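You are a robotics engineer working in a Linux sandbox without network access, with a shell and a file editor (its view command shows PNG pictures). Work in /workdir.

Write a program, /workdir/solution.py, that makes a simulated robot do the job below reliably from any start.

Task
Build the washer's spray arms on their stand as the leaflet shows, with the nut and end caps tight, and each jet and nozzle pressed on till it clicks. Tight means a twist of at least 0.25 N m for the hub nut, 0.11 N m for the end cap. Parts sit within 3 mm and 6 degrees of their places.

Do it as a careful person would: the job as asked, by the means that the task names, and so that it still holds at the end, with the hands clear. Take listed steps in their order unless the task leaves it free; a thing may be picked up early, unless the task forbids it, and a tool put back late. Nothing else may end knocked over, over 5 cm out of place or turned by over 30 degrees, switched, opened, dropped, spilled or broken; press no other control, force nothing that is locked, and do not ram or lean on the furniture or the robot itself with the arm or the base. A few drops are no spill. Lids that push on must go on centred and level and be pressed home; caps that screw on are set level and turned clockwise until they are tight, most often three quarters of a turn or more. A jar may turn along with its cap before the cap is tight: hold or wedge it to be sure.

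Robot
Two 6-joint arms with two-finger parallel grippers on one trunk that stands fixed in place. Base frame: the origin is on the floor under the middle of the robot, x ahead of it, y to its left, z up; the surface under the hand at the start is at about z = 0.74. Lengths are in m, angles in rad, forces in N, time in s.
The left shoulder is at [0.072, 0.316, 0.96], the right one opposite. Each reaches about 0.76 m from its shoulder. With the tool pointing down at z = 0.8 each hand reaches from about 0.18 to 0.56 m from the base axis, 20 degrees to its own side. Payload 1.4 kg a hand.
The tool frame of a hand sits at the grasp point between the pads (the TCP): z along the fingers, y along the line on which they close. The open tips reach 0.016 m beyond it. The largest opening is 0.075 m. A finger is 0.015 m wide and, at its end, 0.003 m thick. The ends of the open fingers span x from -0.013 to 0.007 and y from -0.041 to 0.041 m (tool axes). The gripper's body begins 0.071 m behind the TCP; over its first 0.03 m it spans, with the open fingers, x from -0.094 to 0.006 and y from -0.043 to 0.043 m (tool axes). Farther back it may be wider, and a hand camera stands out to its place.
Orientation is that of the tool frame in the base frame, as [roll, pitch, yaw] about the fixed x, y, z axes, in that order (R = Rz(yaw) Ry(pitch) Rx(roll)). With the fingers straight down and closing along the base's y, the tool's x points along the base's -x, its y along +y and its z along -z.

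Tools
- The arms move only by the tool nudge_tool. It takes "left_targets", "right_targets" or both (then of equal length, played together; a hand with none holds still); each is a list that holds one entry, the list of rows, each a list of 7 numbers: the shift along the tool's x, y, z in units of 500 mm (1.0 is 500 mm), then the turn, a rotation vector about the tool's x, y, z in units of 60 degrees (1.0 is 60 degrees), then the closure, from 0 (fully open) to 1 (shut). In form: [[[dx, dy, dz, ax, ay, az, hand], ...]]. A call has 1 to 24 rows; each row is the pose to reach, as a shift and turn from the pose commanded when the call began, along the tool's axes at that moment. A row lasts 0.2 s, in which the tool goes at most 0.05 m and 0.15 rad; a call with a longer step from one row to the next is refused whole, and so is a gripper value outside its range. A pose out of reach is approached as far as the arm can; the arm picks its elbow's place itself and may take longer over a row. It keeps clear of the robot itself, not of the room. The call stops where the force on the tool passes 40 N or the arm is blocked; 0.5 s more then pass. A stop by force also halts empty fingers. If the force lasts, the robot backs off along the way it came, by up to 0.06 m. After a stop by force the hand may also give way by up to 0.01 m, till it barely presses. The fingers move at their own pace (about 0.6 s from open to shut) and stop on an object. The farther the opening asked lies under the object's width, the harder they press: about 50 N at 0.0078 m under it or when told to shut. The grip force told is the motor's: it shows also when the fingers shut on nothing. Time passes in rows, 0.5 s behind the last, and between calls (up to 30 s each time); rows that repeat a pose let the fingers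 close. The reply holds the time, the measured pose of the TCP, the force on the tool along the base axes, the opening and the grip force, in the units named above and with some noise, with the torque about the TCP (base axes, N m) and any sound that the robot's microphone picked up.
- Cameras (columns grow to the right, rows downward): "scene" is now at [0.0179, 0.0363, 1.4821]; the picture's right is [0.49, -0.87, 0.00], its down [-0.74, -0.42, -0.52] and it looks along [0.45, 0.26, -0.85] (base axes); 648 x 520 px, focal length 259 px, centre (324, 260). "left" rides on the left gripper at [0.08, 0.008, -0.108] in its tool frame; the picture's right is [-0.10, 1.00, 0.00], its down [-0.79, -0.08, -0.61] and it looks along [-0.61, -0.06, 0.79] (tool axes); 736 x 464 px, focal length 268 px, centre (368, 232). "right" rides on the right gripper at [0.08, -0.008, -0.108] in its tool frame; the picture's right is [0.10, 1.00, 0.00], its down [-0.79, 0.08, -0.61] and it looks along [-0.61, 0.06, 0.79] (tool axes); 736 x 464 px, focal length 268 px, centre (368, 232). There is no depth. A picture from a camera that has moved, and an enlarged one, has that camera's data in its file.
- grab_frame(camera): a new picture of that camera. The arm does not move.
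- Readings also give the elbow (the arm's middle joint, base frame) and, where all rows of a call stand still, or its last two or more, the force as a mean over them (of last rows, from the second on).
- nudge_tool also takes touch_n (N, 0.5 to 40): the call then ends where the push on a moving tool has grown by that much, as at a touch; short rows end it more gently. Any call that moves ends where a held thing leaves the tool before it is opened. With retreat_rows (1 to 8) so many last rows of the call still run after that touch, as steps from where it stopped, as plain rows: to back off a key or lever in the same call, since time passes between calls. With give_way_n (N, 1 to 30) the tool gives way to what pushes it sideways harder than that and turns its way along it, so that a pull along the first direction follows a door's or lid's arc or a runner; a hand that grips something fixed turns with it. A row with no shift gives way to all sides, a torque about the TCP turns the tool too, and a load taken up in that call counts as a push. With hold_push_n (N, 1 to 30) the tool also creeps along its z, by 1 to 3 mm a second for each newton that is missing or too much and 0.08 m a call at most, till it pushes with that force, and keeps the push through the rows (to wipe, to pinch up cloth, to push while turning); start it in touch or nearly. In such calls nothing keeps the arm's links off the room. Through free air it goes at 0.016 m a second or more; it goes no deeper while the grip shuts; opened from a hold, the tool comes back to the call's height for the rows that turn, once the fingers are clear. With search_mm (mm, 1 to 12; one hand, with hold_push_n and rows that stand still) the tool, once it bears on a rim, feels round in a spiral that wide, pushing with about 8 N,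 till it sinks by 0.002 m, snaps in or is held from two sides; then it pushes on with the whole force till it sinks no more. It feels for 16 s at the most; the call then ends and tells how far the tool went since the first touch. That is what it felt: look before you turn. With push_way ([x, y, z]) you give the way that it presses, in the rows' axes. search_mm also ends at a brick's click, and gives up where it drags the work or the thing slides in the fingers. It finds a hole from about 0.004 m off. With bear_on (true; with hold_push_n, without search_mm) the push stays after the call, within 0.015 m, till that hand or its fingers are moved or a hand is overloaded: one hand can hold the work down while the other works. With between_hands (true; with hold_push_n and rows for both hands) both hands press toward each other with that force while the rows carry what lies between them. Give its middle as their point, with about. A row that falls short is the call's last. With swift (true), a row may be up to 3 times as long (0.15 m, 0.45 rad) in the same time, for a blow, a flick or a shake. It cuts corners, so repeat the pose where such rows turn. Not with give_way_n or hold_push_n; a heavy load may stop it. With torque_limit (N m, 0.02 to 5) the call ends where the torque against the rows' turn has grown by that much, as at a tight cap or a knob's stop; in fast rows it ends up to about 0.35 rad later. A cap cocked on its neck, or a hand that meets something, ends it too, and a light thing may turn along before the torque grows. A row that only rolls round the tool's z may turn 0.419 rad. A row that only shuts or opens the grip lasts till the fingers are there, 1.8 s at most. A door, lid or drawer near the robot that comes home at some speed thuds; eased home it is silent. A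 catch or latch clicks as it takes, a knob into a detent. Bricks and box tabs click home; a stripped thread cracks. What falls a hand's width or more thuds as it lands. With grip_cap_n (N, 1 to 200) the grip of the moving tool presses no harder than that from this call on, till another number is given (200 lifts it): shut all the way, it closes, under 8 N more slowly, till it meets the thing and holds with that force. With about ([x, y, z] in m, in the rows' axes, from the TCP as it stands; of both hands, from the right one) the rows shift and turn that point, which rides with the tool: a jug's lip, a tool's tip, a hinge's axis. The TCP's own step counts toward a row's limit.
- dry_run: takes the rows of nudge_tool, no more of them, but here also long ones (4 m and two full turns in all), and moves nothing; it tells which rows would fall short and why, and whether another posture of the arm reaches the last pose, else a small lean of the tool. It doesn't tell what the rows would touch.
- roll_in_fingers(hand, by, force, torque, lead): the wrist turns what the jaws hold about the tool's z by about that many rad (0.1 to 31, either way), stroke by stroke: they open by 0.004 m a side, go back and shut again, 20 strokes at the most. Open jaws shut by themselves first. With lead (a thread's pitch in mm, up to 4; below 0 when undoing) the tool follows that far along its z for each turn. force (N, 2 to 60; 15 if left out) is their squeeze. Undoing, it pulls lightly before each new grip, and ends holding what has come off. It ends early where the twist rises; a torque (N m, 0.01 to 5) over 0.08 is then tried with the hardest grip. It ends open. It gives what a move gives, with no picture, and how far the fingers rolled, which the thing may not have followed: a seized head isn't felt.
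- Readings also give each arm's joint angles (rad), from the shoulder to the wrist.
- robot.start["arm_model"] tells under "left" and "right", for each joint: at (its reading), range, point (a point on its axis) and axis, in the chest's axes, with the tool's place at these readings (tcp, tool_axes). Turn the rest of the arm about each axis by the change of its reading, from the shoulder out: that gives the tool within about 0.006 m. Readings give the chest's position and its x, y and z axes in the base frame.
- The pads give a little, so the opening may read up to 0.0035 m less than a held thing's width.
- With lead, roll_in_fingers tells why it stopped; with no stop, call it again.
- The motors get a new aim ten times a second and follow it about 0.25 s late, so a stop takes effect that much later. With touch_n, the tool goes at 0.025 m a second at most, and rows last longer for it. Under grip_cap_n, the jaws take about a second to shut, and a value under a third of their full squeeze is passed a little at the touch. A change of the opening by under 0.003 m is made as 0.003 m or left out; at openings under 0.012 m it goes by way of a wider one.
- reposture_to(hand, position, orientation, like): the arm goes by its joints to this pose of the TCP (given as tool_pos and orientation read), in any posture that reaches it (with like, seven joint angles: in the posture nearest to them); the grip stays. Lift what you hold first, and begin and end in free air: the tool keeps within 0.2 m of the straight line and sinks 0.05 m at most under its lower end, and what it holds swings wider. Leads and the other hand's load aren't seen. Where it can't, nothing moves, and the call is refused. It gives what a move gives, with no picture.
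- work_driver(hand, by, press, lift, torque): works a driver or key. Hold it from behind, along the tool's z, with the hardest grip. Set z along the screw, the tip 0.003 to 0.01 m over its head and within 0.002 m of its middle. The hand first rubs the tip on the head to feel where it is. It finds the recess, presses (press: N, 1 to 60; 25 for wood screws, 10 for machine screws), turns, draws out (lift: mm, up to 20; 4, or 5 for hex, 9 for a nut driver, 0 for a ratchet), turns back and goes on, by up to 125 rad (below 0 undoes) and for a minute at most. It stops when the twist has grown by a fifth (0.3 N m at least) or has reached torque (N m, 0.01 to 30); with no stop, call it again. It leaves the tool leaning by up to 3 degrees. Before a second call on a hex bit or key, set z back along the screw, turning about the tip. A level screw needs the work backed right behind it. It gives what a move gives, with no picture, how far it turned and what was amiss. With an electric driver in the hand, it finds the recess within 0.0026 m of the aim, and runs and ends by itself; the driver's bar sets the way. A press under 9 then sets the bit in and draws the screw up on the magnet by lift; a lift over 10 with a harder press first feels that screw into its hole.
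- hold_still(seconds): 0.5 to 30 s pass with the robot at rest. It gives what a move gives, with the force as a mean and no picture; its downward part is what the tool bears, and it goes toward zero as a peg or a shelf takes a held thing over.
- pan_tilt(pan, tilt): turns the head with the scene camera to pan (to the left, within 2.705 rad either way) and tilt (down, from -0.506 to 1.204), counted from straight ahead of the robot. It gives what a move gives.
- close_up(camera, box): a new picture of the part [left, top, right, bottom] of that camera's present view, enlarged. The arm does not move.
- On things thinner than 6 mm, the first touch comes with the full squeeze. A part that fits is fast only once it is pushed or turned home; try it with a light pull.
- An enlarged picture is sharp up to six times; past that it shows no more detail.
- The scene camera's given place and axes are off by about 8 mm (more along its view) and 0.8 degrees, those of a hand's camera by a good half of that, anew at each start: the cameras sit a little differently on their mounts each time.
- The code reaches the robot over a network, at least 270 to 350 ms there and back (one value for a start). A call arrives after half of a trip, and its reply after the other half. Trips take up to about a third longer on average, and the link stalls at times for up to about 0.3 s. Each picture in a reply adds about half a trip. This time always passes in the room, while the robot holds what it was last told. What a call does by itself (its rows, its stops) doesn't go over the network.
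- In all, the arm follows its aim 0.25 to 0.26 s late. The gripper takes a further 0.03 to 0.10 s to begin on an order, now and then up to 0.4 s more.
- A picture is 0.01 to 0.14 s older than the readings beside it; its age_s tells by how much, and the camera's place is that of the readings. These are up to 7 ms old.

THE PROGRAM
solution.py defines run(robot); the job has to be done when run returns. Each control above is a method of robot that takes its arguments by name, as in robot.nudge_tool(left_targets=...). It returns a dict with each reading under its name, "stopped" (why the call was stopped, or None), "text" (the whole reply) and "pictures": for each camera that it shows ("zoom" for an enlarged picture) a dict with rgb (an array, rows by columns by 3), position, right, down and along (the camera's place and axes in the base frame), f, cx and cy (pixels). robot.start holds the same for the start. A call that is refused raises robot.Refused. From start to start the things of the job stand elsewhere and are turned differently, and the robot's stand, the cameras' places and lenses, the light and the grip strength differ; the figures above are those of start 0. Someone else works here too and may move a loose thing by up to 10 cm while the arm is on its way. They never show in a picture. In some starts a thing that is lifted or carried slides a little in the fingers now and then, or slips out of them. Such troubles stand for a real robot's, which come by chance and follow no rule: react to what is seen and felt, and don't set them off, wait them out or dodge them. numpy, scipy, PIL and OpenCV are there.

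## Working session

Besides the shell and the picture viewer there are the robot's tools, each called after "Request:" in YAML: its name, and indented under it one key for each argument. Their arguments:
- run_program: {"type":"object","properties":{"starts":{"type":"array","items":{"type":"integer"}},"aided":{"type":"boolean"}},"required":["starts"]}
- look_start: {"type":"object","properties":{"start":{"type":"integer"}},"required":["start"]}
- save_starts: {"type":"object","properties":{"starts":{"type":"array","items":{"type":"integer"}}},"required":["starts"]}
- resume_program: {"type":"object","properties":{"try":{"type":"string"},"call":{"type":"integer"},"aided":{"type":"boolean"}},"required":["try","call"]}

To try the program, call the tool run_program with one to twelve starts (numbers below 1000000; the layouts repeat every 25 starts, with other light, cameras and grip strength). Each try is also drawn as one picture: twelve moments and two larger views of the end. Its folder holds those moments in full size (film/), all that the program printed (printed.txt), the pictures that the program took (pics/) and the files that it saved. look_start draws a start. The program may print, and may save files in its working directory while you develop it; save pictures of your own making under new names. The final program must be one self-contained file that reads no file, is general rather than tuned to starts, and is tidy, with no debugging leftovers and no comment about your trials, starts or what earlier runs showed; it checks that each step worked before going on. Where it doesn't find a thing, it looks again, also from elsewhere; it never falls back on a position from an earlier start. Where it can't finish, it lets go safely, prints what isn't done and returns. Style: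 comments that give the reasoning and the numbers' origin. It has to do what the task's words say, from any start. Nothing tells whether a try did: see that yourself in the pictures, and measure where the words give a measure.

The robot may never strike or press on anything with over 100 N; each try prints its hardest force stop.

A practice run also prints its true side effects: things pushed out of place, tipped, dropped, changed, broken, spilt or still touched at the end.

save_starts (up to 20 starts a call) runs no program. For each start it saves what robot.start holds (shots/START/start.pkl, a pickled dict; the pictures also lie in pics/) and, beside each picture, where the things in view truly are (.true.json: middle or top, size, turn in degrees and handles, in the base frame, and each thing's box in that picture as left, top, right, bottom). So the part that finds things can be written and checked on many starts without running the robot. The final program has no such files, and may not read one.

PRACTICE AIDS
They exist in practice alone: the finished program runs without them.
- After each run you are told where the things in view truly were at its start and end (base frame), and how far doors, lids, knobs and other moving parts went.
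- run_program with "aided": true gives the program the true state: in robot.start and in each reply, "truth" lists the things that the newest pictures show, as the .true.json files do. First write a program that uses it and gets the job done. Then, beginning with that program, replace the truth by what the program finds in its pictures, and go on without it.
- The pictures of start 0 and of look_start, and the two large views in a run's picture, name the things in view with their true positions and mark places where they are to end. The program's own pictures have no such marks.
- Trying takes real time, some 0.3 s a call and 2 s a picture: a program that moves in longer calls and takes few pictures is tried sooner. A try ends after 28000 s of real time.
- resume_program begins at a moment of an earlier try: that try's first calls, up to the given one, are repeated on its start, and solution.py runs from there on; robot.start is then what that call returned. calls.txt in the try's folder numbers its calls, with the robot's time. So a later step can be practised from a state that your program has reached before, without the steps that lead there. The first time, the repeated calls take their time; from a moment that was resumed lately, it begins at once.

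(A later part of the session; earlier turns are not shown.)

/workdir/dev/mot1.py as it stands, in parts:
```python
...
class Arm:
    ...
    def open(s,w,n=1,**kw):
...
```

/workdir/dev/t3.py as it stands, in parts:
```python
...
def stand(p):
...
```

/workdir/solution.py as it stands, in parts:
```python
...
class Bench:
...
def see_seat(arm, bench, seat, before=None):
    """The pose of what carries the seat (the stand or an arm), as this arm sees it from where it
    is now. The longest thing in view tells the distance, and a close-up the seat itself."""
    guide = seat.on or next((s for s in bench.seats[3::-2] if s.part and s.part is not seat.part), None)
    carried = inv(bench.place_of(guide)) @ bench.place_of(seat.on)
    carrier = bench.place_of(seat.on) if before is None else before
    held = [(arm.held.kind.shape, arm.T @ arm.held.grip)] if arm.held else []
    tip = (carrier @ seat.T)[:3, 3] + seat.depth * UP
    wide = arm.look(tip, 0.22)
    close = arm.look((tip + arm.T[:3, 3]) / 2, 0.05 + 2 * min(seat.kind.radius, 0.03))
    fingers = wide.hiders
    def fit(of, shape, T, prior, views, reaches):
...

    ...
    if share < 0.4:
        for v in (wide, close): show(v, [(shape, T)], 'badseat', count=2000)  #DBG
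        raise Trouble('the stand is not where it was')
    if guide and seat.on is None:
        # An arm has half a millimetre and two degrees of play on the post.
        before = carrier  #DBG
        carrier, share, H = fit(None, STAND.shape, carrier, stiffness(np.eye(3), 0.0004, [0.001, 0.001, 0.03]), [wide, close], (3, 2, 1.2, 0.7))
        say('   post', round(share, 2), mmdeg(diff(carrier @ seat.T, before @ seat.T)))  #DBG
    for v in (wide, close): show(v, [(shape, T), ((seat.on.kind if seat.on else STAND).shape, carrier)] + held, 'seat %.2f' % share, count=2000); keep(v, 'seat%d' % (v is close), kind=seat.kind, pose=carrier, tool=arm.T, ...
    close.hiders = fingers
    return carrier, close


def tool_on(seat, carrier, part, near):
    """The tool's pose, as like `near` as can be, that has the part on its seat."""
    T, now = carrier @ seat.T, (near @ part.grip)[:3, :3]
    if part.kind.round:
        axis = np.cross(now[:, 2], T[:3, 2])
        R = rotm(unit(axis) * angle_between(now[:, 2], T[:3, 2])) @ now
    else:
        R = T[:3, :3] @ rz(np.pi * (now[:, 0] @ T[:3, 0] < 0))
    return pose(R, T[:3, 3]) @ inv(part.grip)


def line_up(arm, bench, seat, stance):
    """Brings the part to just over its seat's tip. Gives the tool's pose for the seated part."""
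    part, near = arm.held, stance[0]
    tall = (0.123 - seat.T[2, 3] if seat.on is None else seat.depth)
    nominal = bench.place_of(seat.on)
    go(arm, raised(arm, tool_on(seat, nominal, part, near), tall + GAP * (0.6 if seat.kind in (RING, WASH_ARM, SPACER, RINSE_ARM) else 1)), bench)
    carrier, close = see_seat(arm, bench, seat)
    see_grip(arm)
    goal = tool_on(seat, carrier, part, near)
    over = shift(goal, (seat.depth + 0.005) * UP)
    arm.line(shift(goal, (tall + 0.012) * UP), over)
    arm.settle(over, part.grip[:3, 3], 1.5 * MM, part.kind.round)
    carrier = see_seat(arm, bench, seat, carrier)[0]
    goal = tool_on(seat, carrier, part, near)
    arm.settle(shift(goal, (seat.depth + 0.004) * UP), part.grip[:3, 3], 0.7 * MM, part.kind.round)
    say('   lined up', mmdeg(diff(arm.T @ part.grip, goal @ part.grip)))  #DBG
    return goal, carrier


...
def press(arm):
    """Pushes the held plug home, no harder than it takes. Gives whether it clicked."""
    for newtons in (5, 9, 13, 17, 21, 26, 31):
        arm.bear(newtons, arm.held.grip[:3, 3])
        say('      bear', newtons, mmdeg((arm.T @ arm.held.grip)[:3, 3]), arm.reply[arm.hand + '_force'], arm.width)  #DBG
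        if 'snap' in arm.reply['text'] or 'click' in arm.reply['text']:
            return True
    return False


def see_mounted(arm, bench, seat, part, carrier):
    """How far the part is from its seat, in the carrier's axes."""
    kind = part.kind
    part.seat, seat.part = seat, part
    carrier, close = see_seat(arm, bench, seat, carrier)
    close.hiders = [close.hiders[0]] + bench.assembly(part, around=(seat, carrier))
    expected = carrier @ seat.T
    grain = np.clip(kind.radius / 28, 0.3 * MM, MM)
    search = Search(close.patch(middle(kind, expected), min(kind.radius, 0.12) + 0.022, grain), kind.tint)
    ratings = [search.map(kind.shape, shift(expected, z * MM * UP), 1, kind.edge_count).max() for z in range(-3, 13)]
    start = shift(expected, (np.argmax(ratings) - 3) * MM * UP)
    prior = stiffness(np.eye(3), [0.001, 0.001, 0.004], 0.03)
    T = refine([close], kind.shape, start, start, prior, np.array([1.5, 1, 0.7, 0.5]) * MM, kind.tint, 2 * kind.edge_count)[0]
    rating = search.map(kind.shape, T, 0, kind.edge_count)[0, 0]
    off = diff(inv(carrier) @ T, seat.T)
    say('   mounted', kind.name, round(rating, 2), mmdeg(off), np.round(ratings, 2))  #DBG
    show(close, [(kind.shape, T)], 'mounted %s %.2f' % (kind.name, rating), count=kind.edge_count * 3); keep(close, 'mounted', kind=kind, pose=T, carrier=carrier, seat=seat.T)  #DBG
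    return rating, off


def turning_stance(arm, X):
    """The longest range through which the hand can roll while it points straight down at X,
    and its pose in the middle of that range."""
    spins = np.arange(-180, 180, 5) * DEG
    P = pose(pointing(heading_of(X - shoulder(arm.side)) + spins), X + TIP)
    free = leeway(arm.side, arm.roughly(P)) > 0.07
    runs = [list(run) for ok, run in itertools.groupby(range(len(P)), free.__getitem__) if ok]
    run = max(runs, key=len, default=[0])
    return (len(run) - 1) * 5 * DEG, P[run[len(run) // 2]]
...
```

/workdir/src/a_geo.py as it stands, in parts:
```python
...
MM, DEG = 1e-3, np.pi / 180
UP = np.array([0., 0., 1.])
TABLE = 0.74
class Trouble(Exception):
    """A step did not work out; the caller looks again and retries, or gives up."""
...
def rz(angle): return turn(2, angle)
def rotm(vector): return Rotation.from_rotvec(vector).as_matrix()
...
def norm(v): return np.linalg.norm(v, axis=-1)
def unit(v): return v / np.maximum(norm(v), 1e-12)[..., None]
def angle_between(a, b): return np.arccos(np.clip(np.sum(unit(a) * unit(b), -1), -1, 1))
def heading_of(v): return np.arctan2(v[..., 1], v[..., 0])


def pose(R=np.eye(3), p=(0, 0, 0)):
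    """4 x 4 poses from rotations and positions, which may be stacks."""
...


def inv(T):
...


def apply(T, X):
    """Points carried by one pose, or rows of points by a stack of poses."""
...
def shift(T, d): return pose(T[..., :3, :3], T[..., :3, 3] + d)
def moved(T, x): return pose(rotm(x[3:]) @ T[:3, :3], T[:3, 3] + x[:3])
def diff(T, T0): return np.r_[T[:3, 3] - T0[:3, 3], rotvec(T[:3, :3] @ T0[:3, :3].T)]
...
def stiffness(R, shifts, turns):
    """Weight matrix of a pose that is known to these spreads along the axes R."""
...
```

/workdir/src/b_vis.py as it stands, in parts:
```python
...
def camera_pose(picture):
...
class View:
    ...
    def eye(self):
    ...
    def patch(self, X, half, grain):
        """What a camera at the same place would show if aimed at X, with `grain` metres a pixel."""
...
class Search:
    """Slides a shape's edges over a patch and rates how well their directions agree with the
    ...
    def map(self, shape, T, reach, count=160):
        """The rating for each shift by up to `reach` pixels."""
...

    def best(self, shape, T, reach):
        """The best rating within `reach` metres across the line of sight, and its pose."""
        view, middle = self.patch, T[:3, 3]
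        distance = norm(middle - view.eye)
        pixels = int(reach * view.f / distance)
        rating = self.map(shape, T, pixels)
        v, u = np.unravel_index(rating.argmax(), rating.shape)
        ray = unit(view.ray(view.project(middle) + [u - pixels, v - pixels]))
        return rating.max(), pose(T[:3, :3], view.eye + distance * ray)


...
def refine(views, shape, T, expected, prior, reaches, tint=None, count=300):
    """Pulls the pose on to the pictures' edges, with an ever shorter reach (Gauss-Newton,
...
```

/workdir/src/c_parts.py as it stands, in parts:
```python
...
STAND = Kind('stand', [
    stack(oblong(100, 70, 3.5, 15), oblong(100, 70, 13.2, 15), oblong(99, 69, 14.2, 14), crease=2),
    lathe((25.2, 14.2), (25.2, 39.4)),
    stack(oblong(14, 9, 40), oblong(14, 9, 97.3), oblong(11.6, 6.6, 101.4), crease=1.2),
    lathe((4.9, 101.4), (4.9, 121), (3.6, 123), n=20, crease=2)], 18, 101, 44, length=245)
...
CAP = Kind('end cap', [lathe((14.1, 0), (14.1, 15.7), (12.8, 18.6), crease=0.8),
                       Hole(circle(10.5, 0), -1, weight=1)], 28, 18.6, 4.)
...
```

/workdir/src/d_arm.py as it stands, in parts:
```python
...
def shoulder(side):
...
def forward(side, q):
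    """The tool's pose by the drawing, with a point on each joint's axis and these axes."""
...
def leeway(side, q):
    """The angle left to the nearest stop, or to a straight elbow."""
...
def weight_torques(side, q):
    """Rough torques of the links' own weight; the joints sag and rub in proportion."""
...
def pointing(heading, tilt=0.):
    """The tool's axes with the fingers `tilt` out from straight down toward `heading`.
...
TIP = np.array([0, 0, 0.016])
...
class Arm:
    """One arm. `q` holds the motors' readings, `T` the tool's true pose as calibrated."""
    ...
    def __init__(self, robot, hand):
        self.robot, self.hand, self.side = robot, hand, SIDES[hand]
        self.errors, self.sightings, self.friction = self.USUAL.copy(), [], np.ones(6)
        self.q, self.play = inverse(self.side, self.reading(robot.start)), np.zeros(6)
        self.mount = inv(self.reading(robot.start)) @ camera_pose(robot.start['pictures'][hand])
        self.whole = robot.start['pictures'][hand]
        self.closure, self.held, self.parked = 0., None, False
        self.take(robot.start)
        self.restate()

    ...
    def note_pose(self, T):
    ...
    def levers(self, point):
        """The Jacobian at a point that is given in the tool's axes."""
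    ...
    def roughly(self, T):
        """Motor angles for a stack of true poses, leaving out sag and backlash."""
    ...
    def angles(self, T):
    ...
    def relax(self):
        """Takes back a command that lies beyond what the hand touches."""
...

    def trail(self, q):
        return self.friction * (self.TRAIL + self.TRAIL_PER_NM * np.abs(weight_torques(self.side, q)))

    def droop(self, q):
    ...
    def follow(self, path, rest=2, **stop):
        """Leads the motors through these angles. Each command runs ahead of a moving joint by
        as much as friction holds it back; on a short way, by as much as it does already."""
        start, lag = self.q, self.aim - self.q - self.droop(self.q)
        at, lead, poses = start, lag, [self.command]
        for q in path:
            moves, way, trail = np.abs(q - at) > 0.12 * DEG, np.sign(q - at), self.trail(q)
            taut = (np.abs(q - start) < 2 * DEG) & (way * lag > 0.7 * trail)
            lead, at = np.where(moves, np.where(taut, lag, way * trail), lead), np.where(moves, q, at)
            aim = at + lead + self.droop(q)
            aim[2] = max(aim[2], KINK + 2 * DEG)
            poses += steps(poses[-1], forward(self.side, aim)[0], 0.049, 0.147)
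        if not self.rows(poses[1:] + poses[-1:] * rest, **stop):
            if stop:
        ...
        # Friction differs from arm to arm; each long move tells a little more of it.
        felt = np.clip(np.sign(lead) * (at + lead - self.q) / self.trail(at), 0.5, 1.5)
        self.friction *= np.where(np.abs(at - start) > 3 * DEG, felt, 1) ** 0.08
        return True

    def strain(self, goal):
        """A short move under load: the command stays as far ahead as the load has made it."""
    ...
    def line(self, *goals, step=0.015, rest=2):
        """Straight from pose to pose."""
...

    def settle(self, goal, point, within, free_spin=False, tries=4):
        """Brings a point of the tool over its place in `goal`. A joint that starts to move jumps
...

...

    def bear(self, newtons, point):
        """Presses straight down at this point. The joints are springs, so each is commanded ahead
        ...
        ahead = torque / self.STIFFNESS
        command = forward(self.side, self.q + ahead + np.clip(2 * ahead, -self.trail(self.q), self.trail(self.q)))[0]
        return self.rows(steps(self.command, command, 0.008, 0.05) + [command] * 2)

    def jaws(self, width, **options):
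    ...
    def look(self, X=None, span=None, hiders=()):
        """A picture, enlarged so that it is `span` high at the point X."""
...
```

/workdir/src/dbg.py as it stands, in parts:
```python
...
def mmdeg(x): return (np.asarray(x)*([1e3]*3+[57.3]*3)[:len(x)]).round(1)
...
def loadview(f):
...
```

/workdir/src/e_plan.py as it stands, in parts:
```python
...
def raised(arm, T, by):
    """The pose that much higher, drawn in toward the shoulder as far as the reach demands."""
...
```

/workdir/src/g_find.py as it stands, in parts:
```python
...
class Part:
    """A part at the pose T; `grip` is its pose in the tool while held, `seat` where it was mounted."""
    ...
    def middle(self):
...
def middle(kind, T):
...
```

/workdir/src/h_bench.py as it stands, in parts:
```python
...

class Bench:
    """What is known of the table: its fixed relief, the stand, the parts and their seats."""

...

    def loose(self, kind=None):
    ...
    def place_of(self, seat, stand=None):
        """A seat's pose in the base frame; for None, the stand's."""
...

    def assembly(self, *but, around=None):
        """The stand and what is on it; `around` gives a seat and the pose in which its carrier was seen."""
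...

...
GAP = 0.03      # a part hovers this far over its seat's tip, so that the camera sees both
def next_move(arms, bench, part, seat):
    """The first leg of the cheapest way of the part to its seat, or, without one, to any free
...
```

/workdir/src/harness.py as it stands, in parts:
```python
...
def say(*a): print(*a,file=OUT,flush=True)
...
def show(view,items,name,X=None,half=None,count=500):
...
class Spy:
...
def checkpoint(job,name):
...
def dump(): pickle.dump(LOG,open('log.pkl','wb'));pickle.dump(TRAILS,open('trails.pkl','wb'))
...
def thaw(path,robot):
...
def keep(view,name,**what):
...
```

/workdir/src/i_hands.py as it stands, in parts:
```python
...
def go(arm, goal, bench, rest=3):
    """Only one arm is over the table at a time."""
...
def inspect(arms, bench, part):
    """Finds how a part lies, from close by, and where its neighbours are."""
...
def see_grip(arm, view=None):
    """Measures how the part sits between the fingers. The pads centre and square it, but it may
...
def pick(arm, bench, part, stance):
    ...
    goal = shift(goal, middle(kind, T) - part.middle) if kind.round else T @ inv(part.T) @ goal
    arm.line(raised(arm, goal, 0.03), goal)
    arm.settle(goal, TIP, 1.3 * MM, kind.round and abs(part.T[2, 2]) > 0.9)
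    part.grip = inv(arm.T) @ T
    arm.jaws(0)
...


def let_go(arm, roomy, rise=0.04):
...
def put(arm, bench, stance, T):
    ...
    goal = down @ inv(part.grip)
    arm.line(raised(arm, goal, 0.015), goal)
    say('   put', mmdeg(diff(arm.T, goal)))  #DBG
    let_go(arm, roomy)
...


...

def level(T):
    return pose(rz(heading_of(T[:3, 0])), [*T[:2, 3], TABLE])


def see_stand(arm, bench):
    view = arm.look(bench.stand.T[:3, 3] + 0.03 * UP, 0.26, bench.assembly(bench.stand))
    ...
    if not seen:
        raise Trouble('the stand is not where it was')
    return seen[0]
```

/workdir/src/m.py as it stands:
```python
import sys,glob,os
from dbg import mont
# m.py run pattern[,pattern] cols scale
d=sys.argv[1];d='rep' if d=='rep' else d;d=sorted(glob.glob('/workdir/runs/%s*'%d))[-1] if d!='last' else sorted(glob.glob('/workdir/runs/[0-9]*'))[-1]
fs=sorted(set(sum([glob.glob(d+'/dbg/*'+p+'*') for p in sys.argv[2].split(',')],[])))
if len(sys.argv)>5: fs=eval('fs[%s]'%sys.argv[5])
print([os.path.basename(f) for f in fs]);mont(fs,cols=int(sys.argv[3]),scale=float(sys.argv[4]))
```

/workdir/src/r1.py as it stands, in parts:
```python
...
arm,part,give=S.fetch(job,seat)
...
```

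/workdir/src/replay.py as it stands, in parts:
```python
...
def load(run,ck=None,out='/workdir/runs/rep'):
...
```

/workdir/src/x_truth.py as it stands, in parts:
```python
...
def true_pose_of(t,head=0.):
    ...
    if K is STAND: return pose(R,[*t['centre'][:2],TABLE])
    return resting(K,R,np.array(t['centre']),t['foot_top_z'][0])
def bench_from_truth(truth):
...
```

View /workdir/pics/a.png

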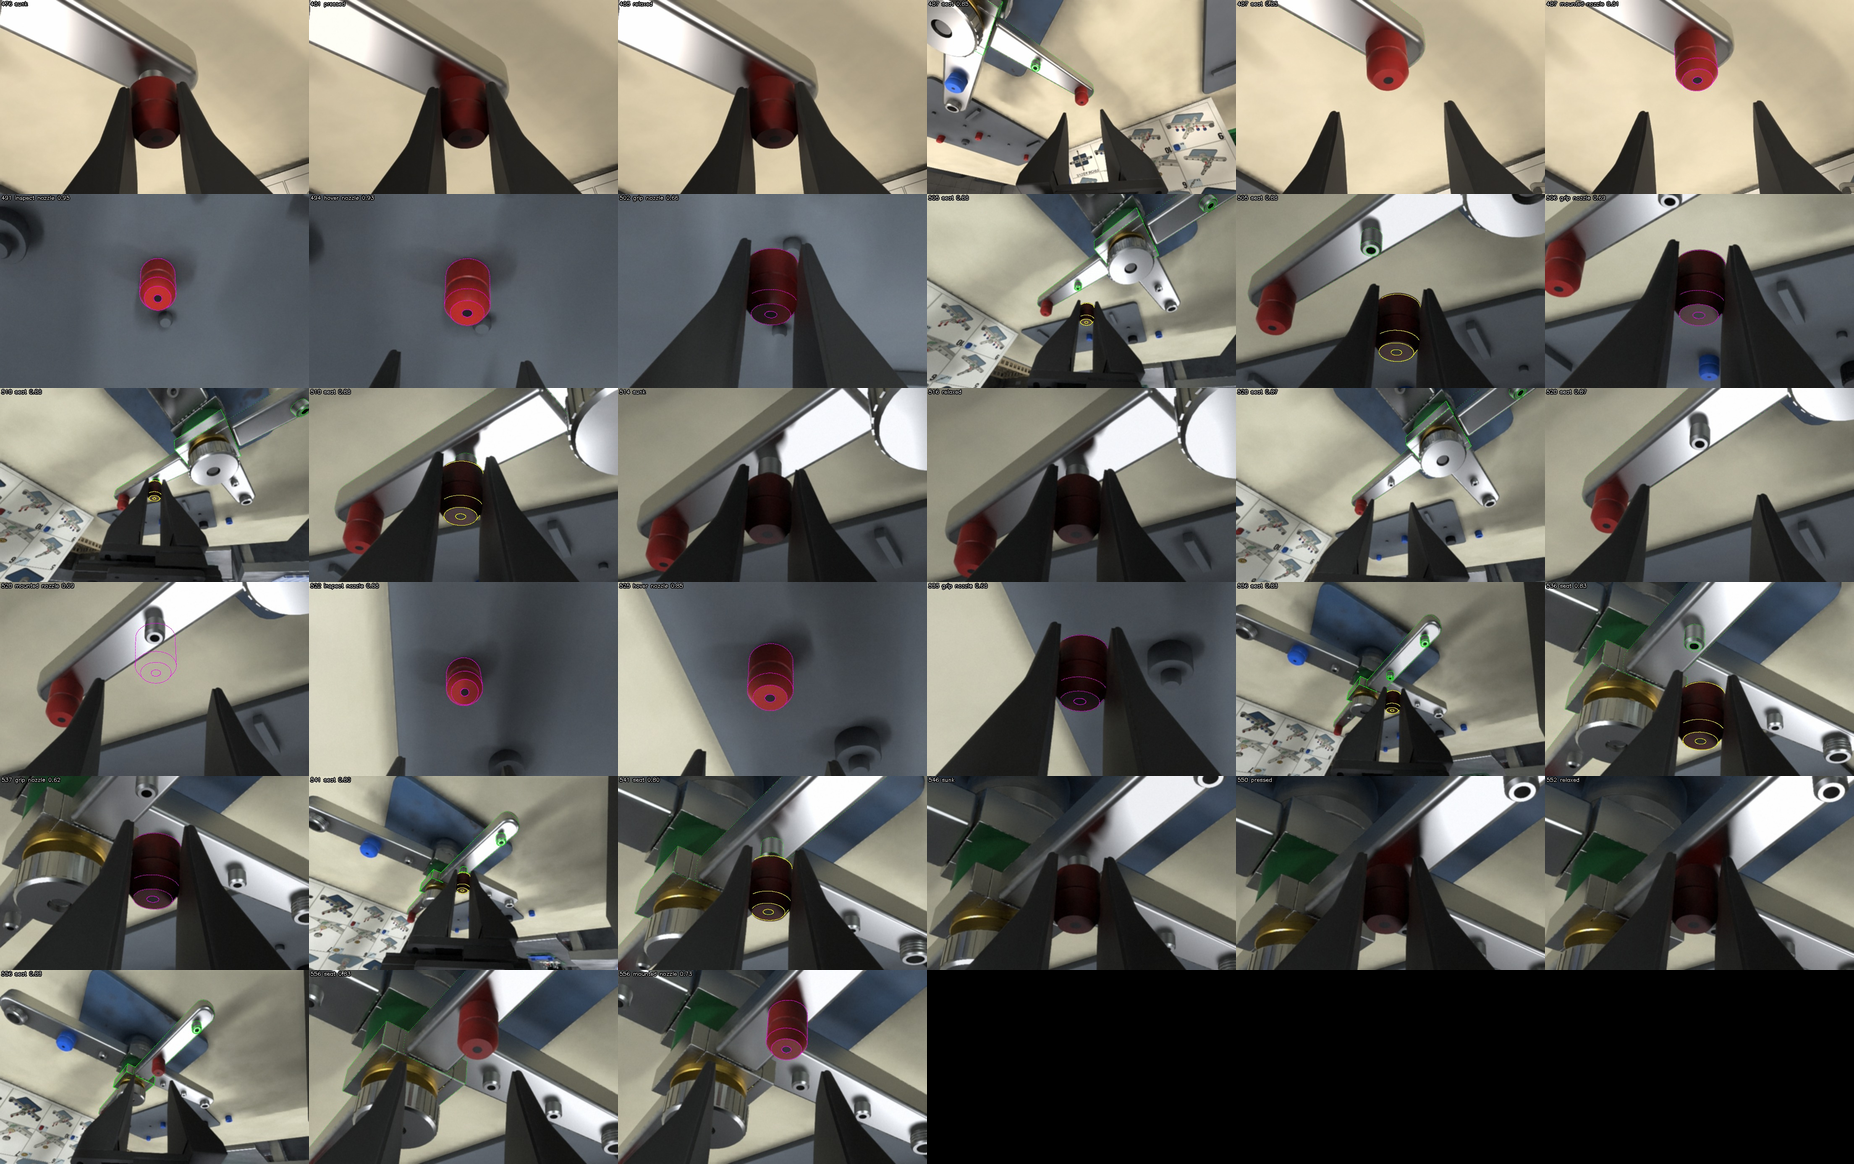

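```bash
cd /workdir/src; cat > t12.py <<'E'
import pickle,glob,numpy as np
from d_arm import *
np.set_printoptions(precision=2,suppress=True,linewidth=200)
D={}
for f in sorted(glob.glob('/workdir/runs/0*_start1/trails.pkl')):
    for t in pickle.load(open(f,'rb')):
        if len(t)<8 or t[7] in('wash arm','rinse arm'): continue
        side,start,at,lead,q=t[:5]
        base=Arm.TRAIL+Arm.TRAIL_PER_NM*np.abs(weight_torques(side,at))
        for j in range(6):
            if abs(at[j]-start[j])>3*DEG and lead[j]!=0:
                D.setdefault((side,j,int(np.sign(lead[j]))),[]).append((np.sign(lead[j])*(at[j]+lead[j]-q[j])/DEG,base[j]/DEG))
for k in sorted(D):
    a=np.array(D[k]);r=a[:,0]/a[:,1]
    print(k,len(a),'lag med %.2f model %.2f ratio pct'%(np.median(a[:,0]),np.median(a[:,1])),np.percentile(r,[10,25,50,75,90]))
E
python t12.py
```

```text
(-1, 0, -1) 25 lag med 0.25 model 0.45 ratio pct [-0.63  0.    0.56  1.04  1.24]
(-1, 0, 1) 27 lag med 0.14 model 0.45 ratio pct [-0.54 -0.26  0.31  0.81  1.07]
(-1, 1, -1) 38 lag med 1.74 model 1.45 ratio pct [0.49 1.06 1.19 1.33 1.43]
(-1, 1, 1) 48 lag med 1.43 model 1.61 ratio pct [0.6  0.75 0.93 1.11 1.29]
(-1, 2, -1) 31 lag med 1.33 model 1.05 ratio pct [0.07 0.63 1.27 1.95 2.3 ]
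(-1, 2, 1) 54 lag med 0.70 model 1.05 ratio pct [-0.28  0.37  0.67  1.02  1.25]
(-1, 3, -1) 73 lag med 1.23 model 1.35 ratio pct [0.11 0.53 0.91 1.12 1.36]
(-1, 3, 1) 40 lag med 1.27 model 1.35 ratio pct [0.57 0.71 0.94 1.11 1.36]
(-1, 4, -1) 21 lag med 1.21 model 0.95 ratio pct [0.56 0.83 1.27 1.38 1.46]
(-1, 4, 1) 23 lag med 1.28 model 0.95 ratio pct [0.96 1.16 1.35 1.64 1.71]
(-1, 5, -1) 31 lag med 0.91 model 0.70 ratio pct [1.06 1.12 1.3  1.48 1.74]
(-1, 5, 1) 36 lag med 0.76 model 0.70 ratio pct [0.54 0.83 1.09 1.27 1.5 ]
(1, 0, -1) 35 lag med 0.21 model 0.45 ratio pct [-0.27  0.25  0.46  0.77  1.07]
(1, 0, 1) 42 lag med 0.43 model 0.45 ratio pct [-0.67  0.2   0.96  1.12  1.24]
(1, 1, -1) 37 lag med 1.50 model 1.44 ratio pct [0.24 0.65 1.09 1.2  1.37]
(1, 1, 1) 37 lag med 1.34 model 1.66 ratio pct [0.45 0.63 0.8  0.87 1.03]
(1, 2, -1) 35 lag med 1.10 model 1.05 ratio pct [0.45 0.71 1.05 1.52 1.73]
(1, 2, 1) 63 lag med 0.95 model 1.05 ratio pct [0.62 0.77 0.91 1.17 1.43]
(1, 3, -1) 47 lag med 1.46 model 1.35 ratio pct [0.77 0.91 1.08 1.26 1.39]
(1, 3, 1) 36 lag med 1.44 model 1.35 ratio pct [0.79 0.86 1.06 1.23 1.36]
(1, 4, -1) 19 lag med 0.77 model 0.95 ratio pct [0.38 0.67 0.81 0.94 1.01]
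(1, 4, 1) 15 lag med 0.79 model 0.95 ratio pct [0.73 0.78 0.83 0.99 1.18]
(1, 5, -1) 41 lag med 0.79 model 0.70 ratio pct [0.64 0.82 1.13 1.26 1.5 ]
(1, 5, 1) 37 lag med 0.75 model 0.70 ratio pct [0.61 0.83 1.07 1.7  2.03]
```

```bash
cd /workdir/src; python - <<'E'
s=open('d_arm.py').read()
s=s.replace("""self.errors, self.sightings, self.friction = self.USUAL.copy(), [], np.ones(6)""","""self.errors, self.sightings = self.USUAL.copy(), []
        self.friction = np.array([[1, 1.12, 1.15, 1, 1, 1], [1, 0.87, 0.82, 1, 1, 1]])     # backward, forward""")
s=s.replace("""    def trail(self, q):
        return self.friction * (self.TRAIL + self.TRAIL_PER_NM * np.abs(weight_torques(self.side, q)))
""","""    def trail(self, q, way):
        friction = np.where(way > 0, self.friction[1], self.friction[0])
        return friction * (self.TRAIL + self.TRAIL_PER_NM * np.abs(weight_torques(self.side, q)))
""")
s=s.replace("""            moves, way, trail = np.abs(q - at) > 0.12 * DEG, np.sign(q - at), self.trail(q)
""","""            moves, way = np.abs(q - at) > 0.12 * DEG, np.sign(q - at)
            trail = self.trail(q, way)
""")
s=s.replace("""        felt = np.clip(np.sign(lead) * (at + lead - self.q) / self.trail(at), 0.5, 1.5)
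        self.friction *= np.where(np.abs(at - start) > 3 * DEG, felt, 1) ** 0.08
""","""        felt = np.clip(np.sign(lead) * (at + lead - self.q) / self.trail(at, lead), 0.5, 1.5)
        self.friction *= np.where((np.abs(at - start) > 3 * DEG) & [lead < 0, lead > 0], felt, 1) ** 0.08
""")
s=s.replace("""        command = forward(self.side, self.q + ahead + np.clip(2 * ahead, -self.trail(self.q), self.trail(self.q)))[0]
""","""        rub = np.sign(ahead) * np.minimum(2 * np.abs(ahead), self.trail(self.q, ahead))
        command = forward(self.side, self.q + ahead + rub)[0]
""")
a=s.index("    def settle(");b=s.index("    def bear(")
s=s[:a]+'''    def dip(self, goal, point, tries=2):
        """Takes a point of the tool to its height in `goal` by the shoulder alone: however that
        joint sticks and slips, the point keeps to one arc. Gives how much too high it ends."""
        for _ in range(tries):
            high = (apply(self.T, point) - apply(goal, point))[2]
            if abs(high) < 1.2 * MM:
                break
            change = np.eye(6)[1] * high / -self.levers(point)[2, 1]
            self.follow(self.q + change * np.linspace(0, 1, 2 + int(abs(high) / 0.003))[1:, None])
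            say('      dip', round(high / MM, 1), '->', mmdeg(apply(self.T, point) - apply(goal, point)), self.reply[self.hand + '_force'])  #DBG
        return (apply(self.T, point) - apply(goal, point))[2]

    def settle(self, goal, point, within, free_spin=False, tries=4):
        """Brings a point of the tool on to the arc along which `dip` takes it to its place in
        `goal`. A joint that starts to move jumps and stops a little at random, so only the
        fewest and finest that will do are used. A lean of 1 degree counts like 0.35 mm; a round
        part may spin almost freely. Gives how far off it ends."""
        weight = np.r_[1, 1, 0, np.array([0.35, 0.35, 0.15 if free_spin else 0.6]) * MM / DEG]
        for left in range(tries, -1, -1):
            T, J = self.T, self.levers(point)
            along_arc = weight[:, None] * (np.eye(6) - np.outer(J[:, 1] / J[2, 1], np.eye(6)[2]))
            miss = along_arc @ np.r_[apply(goal, point) - apply(T, point), diff(goal, T)[3:] * (1, 1, not free_spin)]
            J, best, change = along_arc @ J, 0.8 * norm(miss) ** 2, None
            for used in map(np.array, itertools.product((False, True), repeat=6)):
                if used.any() and not used[1]:
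                    d = np.zeros(6)
                    d[used] = np.linalg.lstsq(J[:, used], miss, rcond=0.01)[0]
                    d = np.sign(d) * np.maximum(np.abs(d), 1.1 * self.SCATTER)
                    cost = norm(J @ d - miss) ** 2 + np.sum((J * (self.SCATTER + 0.05 * np.abs(d)))[:, used] ** 2)
                    if cost < best:
                        best, change = cost, d
            if norm(miss) < within or change is None or not left:
                say('      settled', mmdeg(miss / np.where(weight, weight, 1)), 'high', mmdeg(apply(T, point) - apply(goal, point))[2])  #DBG
                return norm(miss[:2])
            slack = self.errors[self.BACKLASH] * (np.sign(change) - self.play) * (change != 0)
            self.follow([self.q + change + slack])
            say('      settle', mmdeg(miss / np.where(weight, weight, 1)), (change / DEG).round(2))  #DBG

    def poise(self, goal, point, within, free_spin=False):
        """Settles a few millimetres over the goal, ready to dip."""
        if not 0.0025 < (apply(self.T, point) - apply(goal, point))[2] < 0.009:
            self.dip(shift(goal, 0.005 * UP), point, 1)
        return self.settle(goal, point, within, free_spin)

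'''+s[b:]
open('d_arm.py','w').write(s)

s=open('i_hands.py').read()
s=s.replace("""    arm.line(raised(arm, goal, 0.03), goal)
    arm.settle(goal, TIP, 1.3 * MM, kind.round and abs(part.T[2, 2]) > 0.9)
""","""    arm.line(raised(arm, goal, 0.03), raised(arm, goal, 0.006))
    arm.poise(goal, TIP, 1.3 * MM, kind.round and abs(part.T[2, 2]) > 0.9)
    arm.dip(goal, TIP)
""")
s=s.replace("""    arm.line(raised(arm, goal, 0.015), goal)
    say('   put'""","""    arm.line(raised(arm, goal, 0.02), raised(arm, goal, 0.008))
    arm.dip(goal, TIP)
    say('   put'""")
open('i_hands.py','w').write(s)
E
cat r1.py; sed -i 's/$//' r1.py; cat > r2.py <<'E'
from replay import *
import importlib
S,robot,job=load('021',482)
from dbg import *
b=job.bench;arm=job.arms[0]
import pickle
for f in sorted(glob.glob('/workdir/runs/021_start1/pics/*'))[-6:]: print(f)
E
python r2.py; cat dbg.py
```

```text
from replay import *
S,robot,job=load('017',376);b=job.bench;seat=b.seats[6]
arm,part,give=S.fetch(job,seat)
S.line_up(arm,b,seat,give)
/workdir/runs/021_start1/pics/554_zoom.json
/workdir/runs/021_start1/pics/554_zoom.png
/workdir/runs/021_start1/pics/557_zoom.json
/workdir/runs/021_start1/pics/557_zoom.png
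/workdir/runs/021_start1/pics/558_zoom.json
/workdir/runs/021_start1/pics/558_zoom.png
from c_parts import *
import pickle,sys,time,glob
from PIL import Image
np.set_printoptions(precision=4,suppress=True,linewidth=180,legacy='1.25')
def mont(ims,out='/workdir/pics/a.png',cols=2,scale=1.0):
    ims=[Image.open(m) if isinstance(m,str) else Image.fromarray(np.clip(m,0,255).astype(np.uint8)) for m in ims]
    if scale!=1: ims=[m.resize((int(m.width*scale),int(m.height*scale)),Image.LANCZOS) for m in ims]
    w=max(m.width for m in ims);h=max(m.height for m in ims)
    W=Image.new('RGB',(w*cols,h*((len(ims)+cols-1)//cols)))
    for i,m in enumerate(ims): W.paste(m,((i%cols)*w,(i//cols)*h))
    W.save(out)
def draw(view,items,count=600,text=''):
    im=np.clip(view.image,0,255).astype(np.uint8).copy()
    for k,(shape,T) in enumerate(items):
        for u in visible_edges(shape,T,view,count)[1]: im[int(round(u[1])),int(round(u[0]))]=[(255,0,255),(0,255,0),(255,255,0)][k%3]
    if text: cv2.putText(im,text,(3,13),0,.42,(0,0,0),3);cv2.putText(im,text,(3,13),0,.42,(255,255,255),1)
    return im
def mmdeg(x): return (np.asarray(x)*([1e3]*3+[57.3]*3)[:len(x)]).round(1)
KINDS={'bearing ring':RING,'wash arm':WASH_ARM,'arm spacer':SPACER,'rinse arm':RINSE_ARM,'thrust washer':WASHER,'hub nut':NUT,'end cap':CAP,'wash jet':JET,'rinse nozzle':NOZZLE,'arm stand':STAND}
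def loadview(f):
    d=pickle.load(open(f,'rb'));v=View(cv2.imdecode(d['image'],1).astype(np.float32),d['f'],d['centre'],d['T'])
    for k in d:
        if type(d[k]) is tuple and d[k][:1]==('@kind',): d[k]=[K for K in KINDS.values() if K.name==d[k][1]][0]
    return v,d
```

```bash
cd /workdir/src; cat > j_mount.py <<'E'
from i_hands import *
# ---------------------------------------------------------------- seats seen from close by

def see_seat(arm, bench, seat, before=None):
    """The pose of what carries the seat (the stand or an arm), as this arm sees it from where it
    is now, and a close-up. The longest thing in view tells the distance, the close-up the rest."""
    guide = seat.on or next((s for s in bench.seats[3::-2] if s.part and s is not seat), None)
    carried = inv(bench.place_of(guide)) @ bench.place_of(seat.on)
    expected = bench.place_of(seat.on) if before is None else before
    held = [(arm.held.kind.shape, arm.T @ arm.held.grip)] if arm.held else []
    tip = (expected @ seat.T)[:3, 3] + seat.depth * UP
    wide = arm.look(tip, 0.22)
    close = arm.look((tip + arm.T[:3, 3]) / 2, 0.05 + 2 * min(seat.kind.radius, 0.03))
    fingers = wide.hiders

    def hide_all_but(thing, carrier):
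        wide.hiders = close.hiders = fingers + held + bench.assembly(thing, around=(seat, carrier))

    thing = guide.part if guide else bench.stand
    hide_all_but(thing, expected)
    shape, T = thing.kind.shape, expected @ inv(carried)
    search = Search(wide.patch(tip, 0.15, 0.8 * MM))
    swings, depths = ((-4, -2, 0, 2, 4), (-0.005, 0, 0.005)) if before is None else ((-1.5, 0, 1.5), (0,))
    tries = sorted((search.best(shape, moved(T, np.r_[wide.T[:3, 2] * d, UP * a * DEG]), 0.014 if before is None else 0.006, 900)
                    for a in swings for d in depths), key=lambda t: -t[0])
    prior = stiffness(np.eye(3), 0.004, [0.012, 0.012, 0.03])
    fits = []
    for _, start in tries[:3]:
        hide_all_but(thing, start @ carried)
        T = refine([wide], shape, start, start, prior, np.array([3, 2, 1.5]) * MM, None, 1200)[0]
        fits.append(refine([wide, close], shape, T, start, prior, np.array([1.5, 1, 0.7, 0.5]) * MM, None, 1200))
        if fits[-1][1] > 0.75:
            break
    T, share, H = max(fits, key=lambda fit: fit[1])
    carrier = T @ carried
    say('   guide', [round(t[0], 2) for t in tries[:3]], [round(f[1], 2) for f in fits], mmdeg(diff(carrier @ seat.T, expected @ seat.T)), 'sd', mmdeg(np.sqrt(np.diag(np.linalg.inv(H)))))  #DBG
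    if share < 0.45:
        for v in (wide, close): show(v, [(shape, T)], 'badseat', count=2000)  #DBG
        raise Trouble('the stand is not where it was')
    if guide and seat.on is None and not bench.seats[5].part:
        # An arm has half a millimetre and two degrees of play on the post.
        first = carrier  #DBG
        hide_all_but(bench.stand, carrier)
        prior = stiffness(np.eye(3), 0.0004, [0.001, 0.001, 0.03])
        carrier, share, H = refine([wide, close], STAND.shape, carrier, carrier, prior, np.array([3, 2, 1.2, 0.7]) * MM, None, 1200)
        say('   post', round(share, 2), mmdeg(diff(carrier @ seat.T, first @ seat.T)))  #DBG
    for v in (wide, close): show(v, [(shape, T), ((seat.on.kind if seat.on else STAND).shape, carrier)] + held, 'seat %.2f' % share, count=2000); keep(v, 'seat%d' % (v is close), kind=seat.kind, pose=carrier, tool=arm.T, width=arm.width, seat=seat.T, held=arm.held and arm.held.kind, grip=arm.held and arm.held.grip)  #DBG
    bench.note(guide, T)
    close.hiders = fingers
    return carrier, close


def see_mounted(arm, bench, seat, carrier=None):
    """The pose of the seat's part as this arm sees it, and how far that is from the seat."""
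    kind = seat.kind
    carrier, close = see_seat(arm, bench, seat, carrier)
    close.hiders = close.hiders + bench.assembly(seat.part, around=(seat, carrier))
    home = carrier @ seat.T
    grain = np.clip(kind.radius / 28, 0.3 * MM, MM)
    search = Search(close.patch(middle(kind, home), min(kind.radius, 0.12) + 0.025, grain), kind.tint)
    heights = np.arange(-3, 14) * MM
    ratings = [search.map(kind.shape, shift(home, z * UP), 1, kind.edge_count).max() for z in heights]
    start = shift(home, heights[np.argmax(ratings)] * UP)
    prior = stiffness(np.eye(3), [0.001, 0.001, 0.004], 0.03)
    T, share, _ = refine([close], kind.shape, start, start, prior, np.array([1.5, 1, 0.7, 0.5]) * MM, kind.tint, 2 * kind.edge_count)
    rating = search.map(kind.shape, T, 0, kind.edge_count)[0, 0]
    off = diff(inv(carrier) @ T, seat.T)
    say('   mounted', kind.name, round(rating, 2), round(share, 2), mmdeg(off), np.round(ratings, 2))  #DBG
    show(close, [(kind.shape, T)], 'mounted %s %.2f' % (kind.name, rating), count=kind.edge_count * 3); keep(close, 'mounted', kind=kind, pose=T, carrier=carrier, seat=seat.T)  #DBG
    return (T, off) if rating > 0.3 else (None, None)


# ---------------------------------------------------------------- mounting

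def tool_on(seat, carrier, part, near):
    """The tool's pose, as like `near` as can be, that has the part on its seat."""
    T, now = carrier @ seat.T, (near @ part.grip)[:3, :3]
    if part.kind.round:
        axis = np.cross(now[:, 2], T[:3, 2])
        R = rotm(unit(axis) * angle_between(now[:, 2], T[:3, 2])) @ now
    else:
        R = T[:3, :3] @ rz(np.pi * (now[:, 0] @ T[:3, 0] < 0))
    return pose(R, T[:3, 3]) @ inv(part.grip)


def line_up(arm, bench, seat, near):
    """Brings the part to just over its seat's tip. Gives the tool's pose for the seated part."""
    part = arm.held
    tall = STUD_TOP - seat.T[2, 3] if seat.on is None else seat.depth
    hover = tall + GAP * (0.6 if tall > seat.depth + MM else 1)
    go(arm, raised(arm, tool_on(seat, bench.place_of(seat.on), part, near), hover), bench)
    carrier = see_seat(arm, bench, seat)[0]
    see_grip(arm)
    goal = tool_on(seat, carrier, part, near)
    arm.line(shift(goal, (tall + 0.014) * UP), shift(goal, (seat.depth + 0.008) * UP))
    arm.poise(shift(goal, seat.depth * UP), part.grip[:3, 3], 2 * MM, part.kind.round)
    carrier = see_seat(arm, bench, seat, carrier)[0]
    goal = tool_on(seat, carrier, part, near)
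    arm.poise(shift(goal, (seat.depth - MM) * UP), part.grip[:3, 3], 0.7 * MM, part.kind.round)
    return goal, carrier


def press(arm):
    """Pushes the held plug home, no harder than it takes. Gives whether it clicked."""
    for newtons in (5, 9, 13, 17, 21, 26, 31):
        arm.bear(newtons, arm.held.grip[:3, 3])
        say('      bear', newtons, mmdeg((arm.T @ arm.held.grip)[:3, 3]), arm.reply[arm.hand + '_force'], arm.width)  #DBG
        if 'snap' in arm.reply['text'] or 'click' in arm.reply['text']:
            return True
    return False


# ---------------------------------------------------------------- screwing

def turning_stance(arm, X):
    """The longest range through which the hand can roll while it points straight down at X,
    and its pose in the middle of that range."""
    spins = np.arange(-180, 180, 5) * DEG
    P = pose(pointing(heading_of(X - shoulder(arm.side)) + spins), X + TIP)
    free = leeway(arm.side, arm.roughly(P)) > 0.07
    runs = [list(run) for ok, run in itertools.groupby(range(len(P)), free.__getitem__) if ok]
    run = max(runs, key=len, default=[0])
    return (len(run) - 1) * 5 * DEG, P[run[len(run) // 2]]
E
python - <<'E'
s=open('/workdir/src/b_vis.py').read()
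s=s.replace("def best(self, shape, T, reach):","def best(self, shape, T, reach, count=160):").replace("rating = self.map(shape, T, pixels)","rating = self.map(shape, T, pixels, count)")
open('/workdir/src/b_vis.py','w').write(s)
s=open('/workdir/src/h_bench.py').read()
s=s.replace('''    def assembly(self''','''    def note(self, seat, T):
        """Notes where a mounted arm was seen, which has some play on the post, or else the stand."""
        if seat is None:
            self.stand.T = level(T)
        else:
            self.stand.T = level(pose(self.stand.T[:3, :3], T[:3, 3]))
            seat.T = pose(rz(heading_of(T[:3, 0]) - heading_of(self.stand.T[:3, 0])), seat.T[:3, 3])

    def assembly(self''')
s=s.replace('''class Bench:''','''STUD_TOP = 0.123


def level(T):
    return pose(rz(heading_of(T[:3, 0])), [*T[:2, 3], TABLE])


class Bench:''')
open('/workdir/src/h_bench.py','w').write(s)
s=open('/workdir/src/i_hands.py').read()
s=s.replace('''def level(T):
    return pose(rz(heading_of(T[:3, 0])), [*T[:2, 3], TABLE])


''','')
open('/workdir/src/i_hands.py','w').write(s)
E
cat > y_e14.py <<'E'
from j_mount import *
class Job: pass
def fetch(job,seat):
    b=job.bench
    part=min(b.loose(seat.kind),key=lambda p:norm(p.middle-b.place_of(seat)[:3,3]))
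    while 1:
        inspect(job.arms,b,part)
        arm,take,give,T=next_move(job.arms,b,part,seat)
        pick(arm,b,part,take)
        if T is None: return arm,part,give
        put(arm,b,give,T)
def about(X,a): return pose(rz(-a),X)@pose(p=-X)
def tr(robot,name): return [(t['centre'],t['yaw'],t['tilt'],t['foot_top_z']) for t in robot.truth if t['name']==name and t['centre'][2]>.79]
def tighten(job,seat,high):
    b=job.bench;part=seat.part;kind=part.kind
    X=apply(b.place_of(seat),[0,0,high+.005])
    room,goal,arm=max(((*turning_stance(a,X),a) for a in job.arms),key=lambda t:t[0]);say('TIGHTEN',arm.hand,room/DEG)
    arm.jaws(kind.width+.02)
    go(arm,raised(arm,goal,.045),b)
    T,off=see_mounted(arm,b,seat)
    goal=shift(goal,apply(T,[0,0,.005])-X);X=goal[:3,3].copy()
    arm.line(shift(goal,.02*UP),shift(goal,.002*UP))
    at=lambda w:say(w,mmdeg(diff(arm.T,goal)),'lag',((arm.aim-arm.q)/DEG).round(1),arm.reply[arm.hand+'_force'],arm.reply[arm.hand+'_torque'],arm.width)
    room=min(room-.2,3.1);z=0;now=0
    for k in range(10):
        arm.follow([arm.angles(shift(about(X,a)@goal,z*UP)) for a in np.linspace(now,-room/2,int(abs(now+room/2)/.143)+2)[1:]])
        start=shift(about(X,-room/2)@goal,z*UP);arm.dip(start,TIP,1);arm.settle(start,TIP,1.5*MM,True);at('back')
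        arm.jaws(0);at('shut')
        start=arm.T
        ok=arm.follow([arm.angles(shift(about(X,a)@start,-a*.0003*UP)) for a in np.linspace(0,room,int(room/.14)+2)[1:]],1,torque_limit=.25)
        at('turned');now=-room/2+(-diff(arm.T,start)[5])%(2*np.pi)
        view=arm.look(apply(arm.T,TIP),.09);show(view,[],'rolled');say(tr(job.robot,kind.name),tr(job.robot,'arm stand'))
        if not ok: break
        z+=-room*.0003
        arm.jaws(kind.width+.02)
    checkpoint(job,'stopped '+kind.name)
    for k in range(10):
        arm.strain(about(X,2.5*DEG)@arm.T);at('more')
        if k%3==0: arm.look(apply(arm.T,TIP),.09);say(tr(job.robot,kind.name))
    arm.relax();at('relaxed')
    arm.jaws(kind.width+.02);arm.line(raised(arm,arm.T,.04),rest=3)
    see_mounted(arm,b,seat);say(tr(job.robot,kind.name))
    checkpoint(job,'tight '+kind.name)
def run(robot):
    robot=Spy(robot)
    try:
        job=thaw('/workdir/runs/022_start1/ck/0556.pkl',robot);b=job.bench
        for a in job.arms: a.friction=np.array([[1, 1.12, 1.15, 1, 1, 1], [1, 0.87, 0.82, 1, 1, 1]])*a.friction
        b.seats[13].part=None
        for i in (6,9):
            seat=b.seats[i]
            arm,part,give=fetch(job,seat)
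            goal,carrier=line_up(arm,b,seat,give[0])
            job.now=(arm,part,give,goal,carrier,seat);checkpoint(job,'over '+seat.kind.name)
            def at(w):
                view=arm.look(apply(arm.T,TIP),.06);show(view,[],w)
                say(w,mmdeg(diff(arm.T@part.grip,goal@part.grip)),arm.reply[arm.hand+'_force'],arm.width,tr(robot,'end cap'),tr(robot,'wash jet'))
            h=arm.dip(goal,part.grip[:3,3]);at('sunk')
            if h>seat.depth-.0015: raise Trouble('on tip')
            if seat.kind is not CAP:
                say('clicked',press(arm));at('pressed')
            arm.relax();at('relaxed')
            let_go(arm,give[1],0.04);part.seat,seat.part=seat,part
            T,off=see_mounted(arm,b,seat,carrier)
            say(tr(robot,'wash jet'),tr(robot,'end cap'))
            checkpoint(job,seat.kind.name)
            if seat.kind is CAP: tighten(job,seat,off[2])
    except Exception: say(traceback.format_exc());print(traceback.format_exc())
    finally: dump()
E
./mk.sh x_truth.py y_e14.py
cat > r2.py <<'E'
from replay import *
S,robot,job=load('021',482)
from dbg import *
b=job.bench;arm=job.arms[0]
pics=[]
for n in(557,558):
    p=json.load(open('/workdir/runs/021_start1/pics/%d_zoom.json'%n));p['rgb']=np.array(Image.open('/workdir/runs/021_start1/pics/%d_zoom.png'%n).convert('RGB'));pics.append(p)
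class R:
    def close_up(s,**k): return {'pictures':{'zoom':pics.pop(0)}}
arm.robot=R();v,d=loadview('/workdir/runs/021_start1/views/0491_grip.pkl')
arm.note_pose(S.camera_pose(pics[0])@S.inv(arm.mount));arm.width=d['width']
arm.held=S.Part(S.CAP,np.eye(4));arm.held.grip=inv(d['tool'])@d['pose']
t=time.time();S.see_seat(arm,b,b.seats[6]);print(time.time()-t)
E
python r2.py; python m.py rep '*' 2 1.2
```

```text
   guide [0.85, 0.81, 0.79] [0.92] [ 1.   1.7 -1.1  0.2  0.1 -0.5] sd [0.5 0.2 0.9 0.3 0.2 0.2]
0.31217193603515625
['0482_001_seat_0.92.jpg', '0482_003_seat_0.92.jpg']
```

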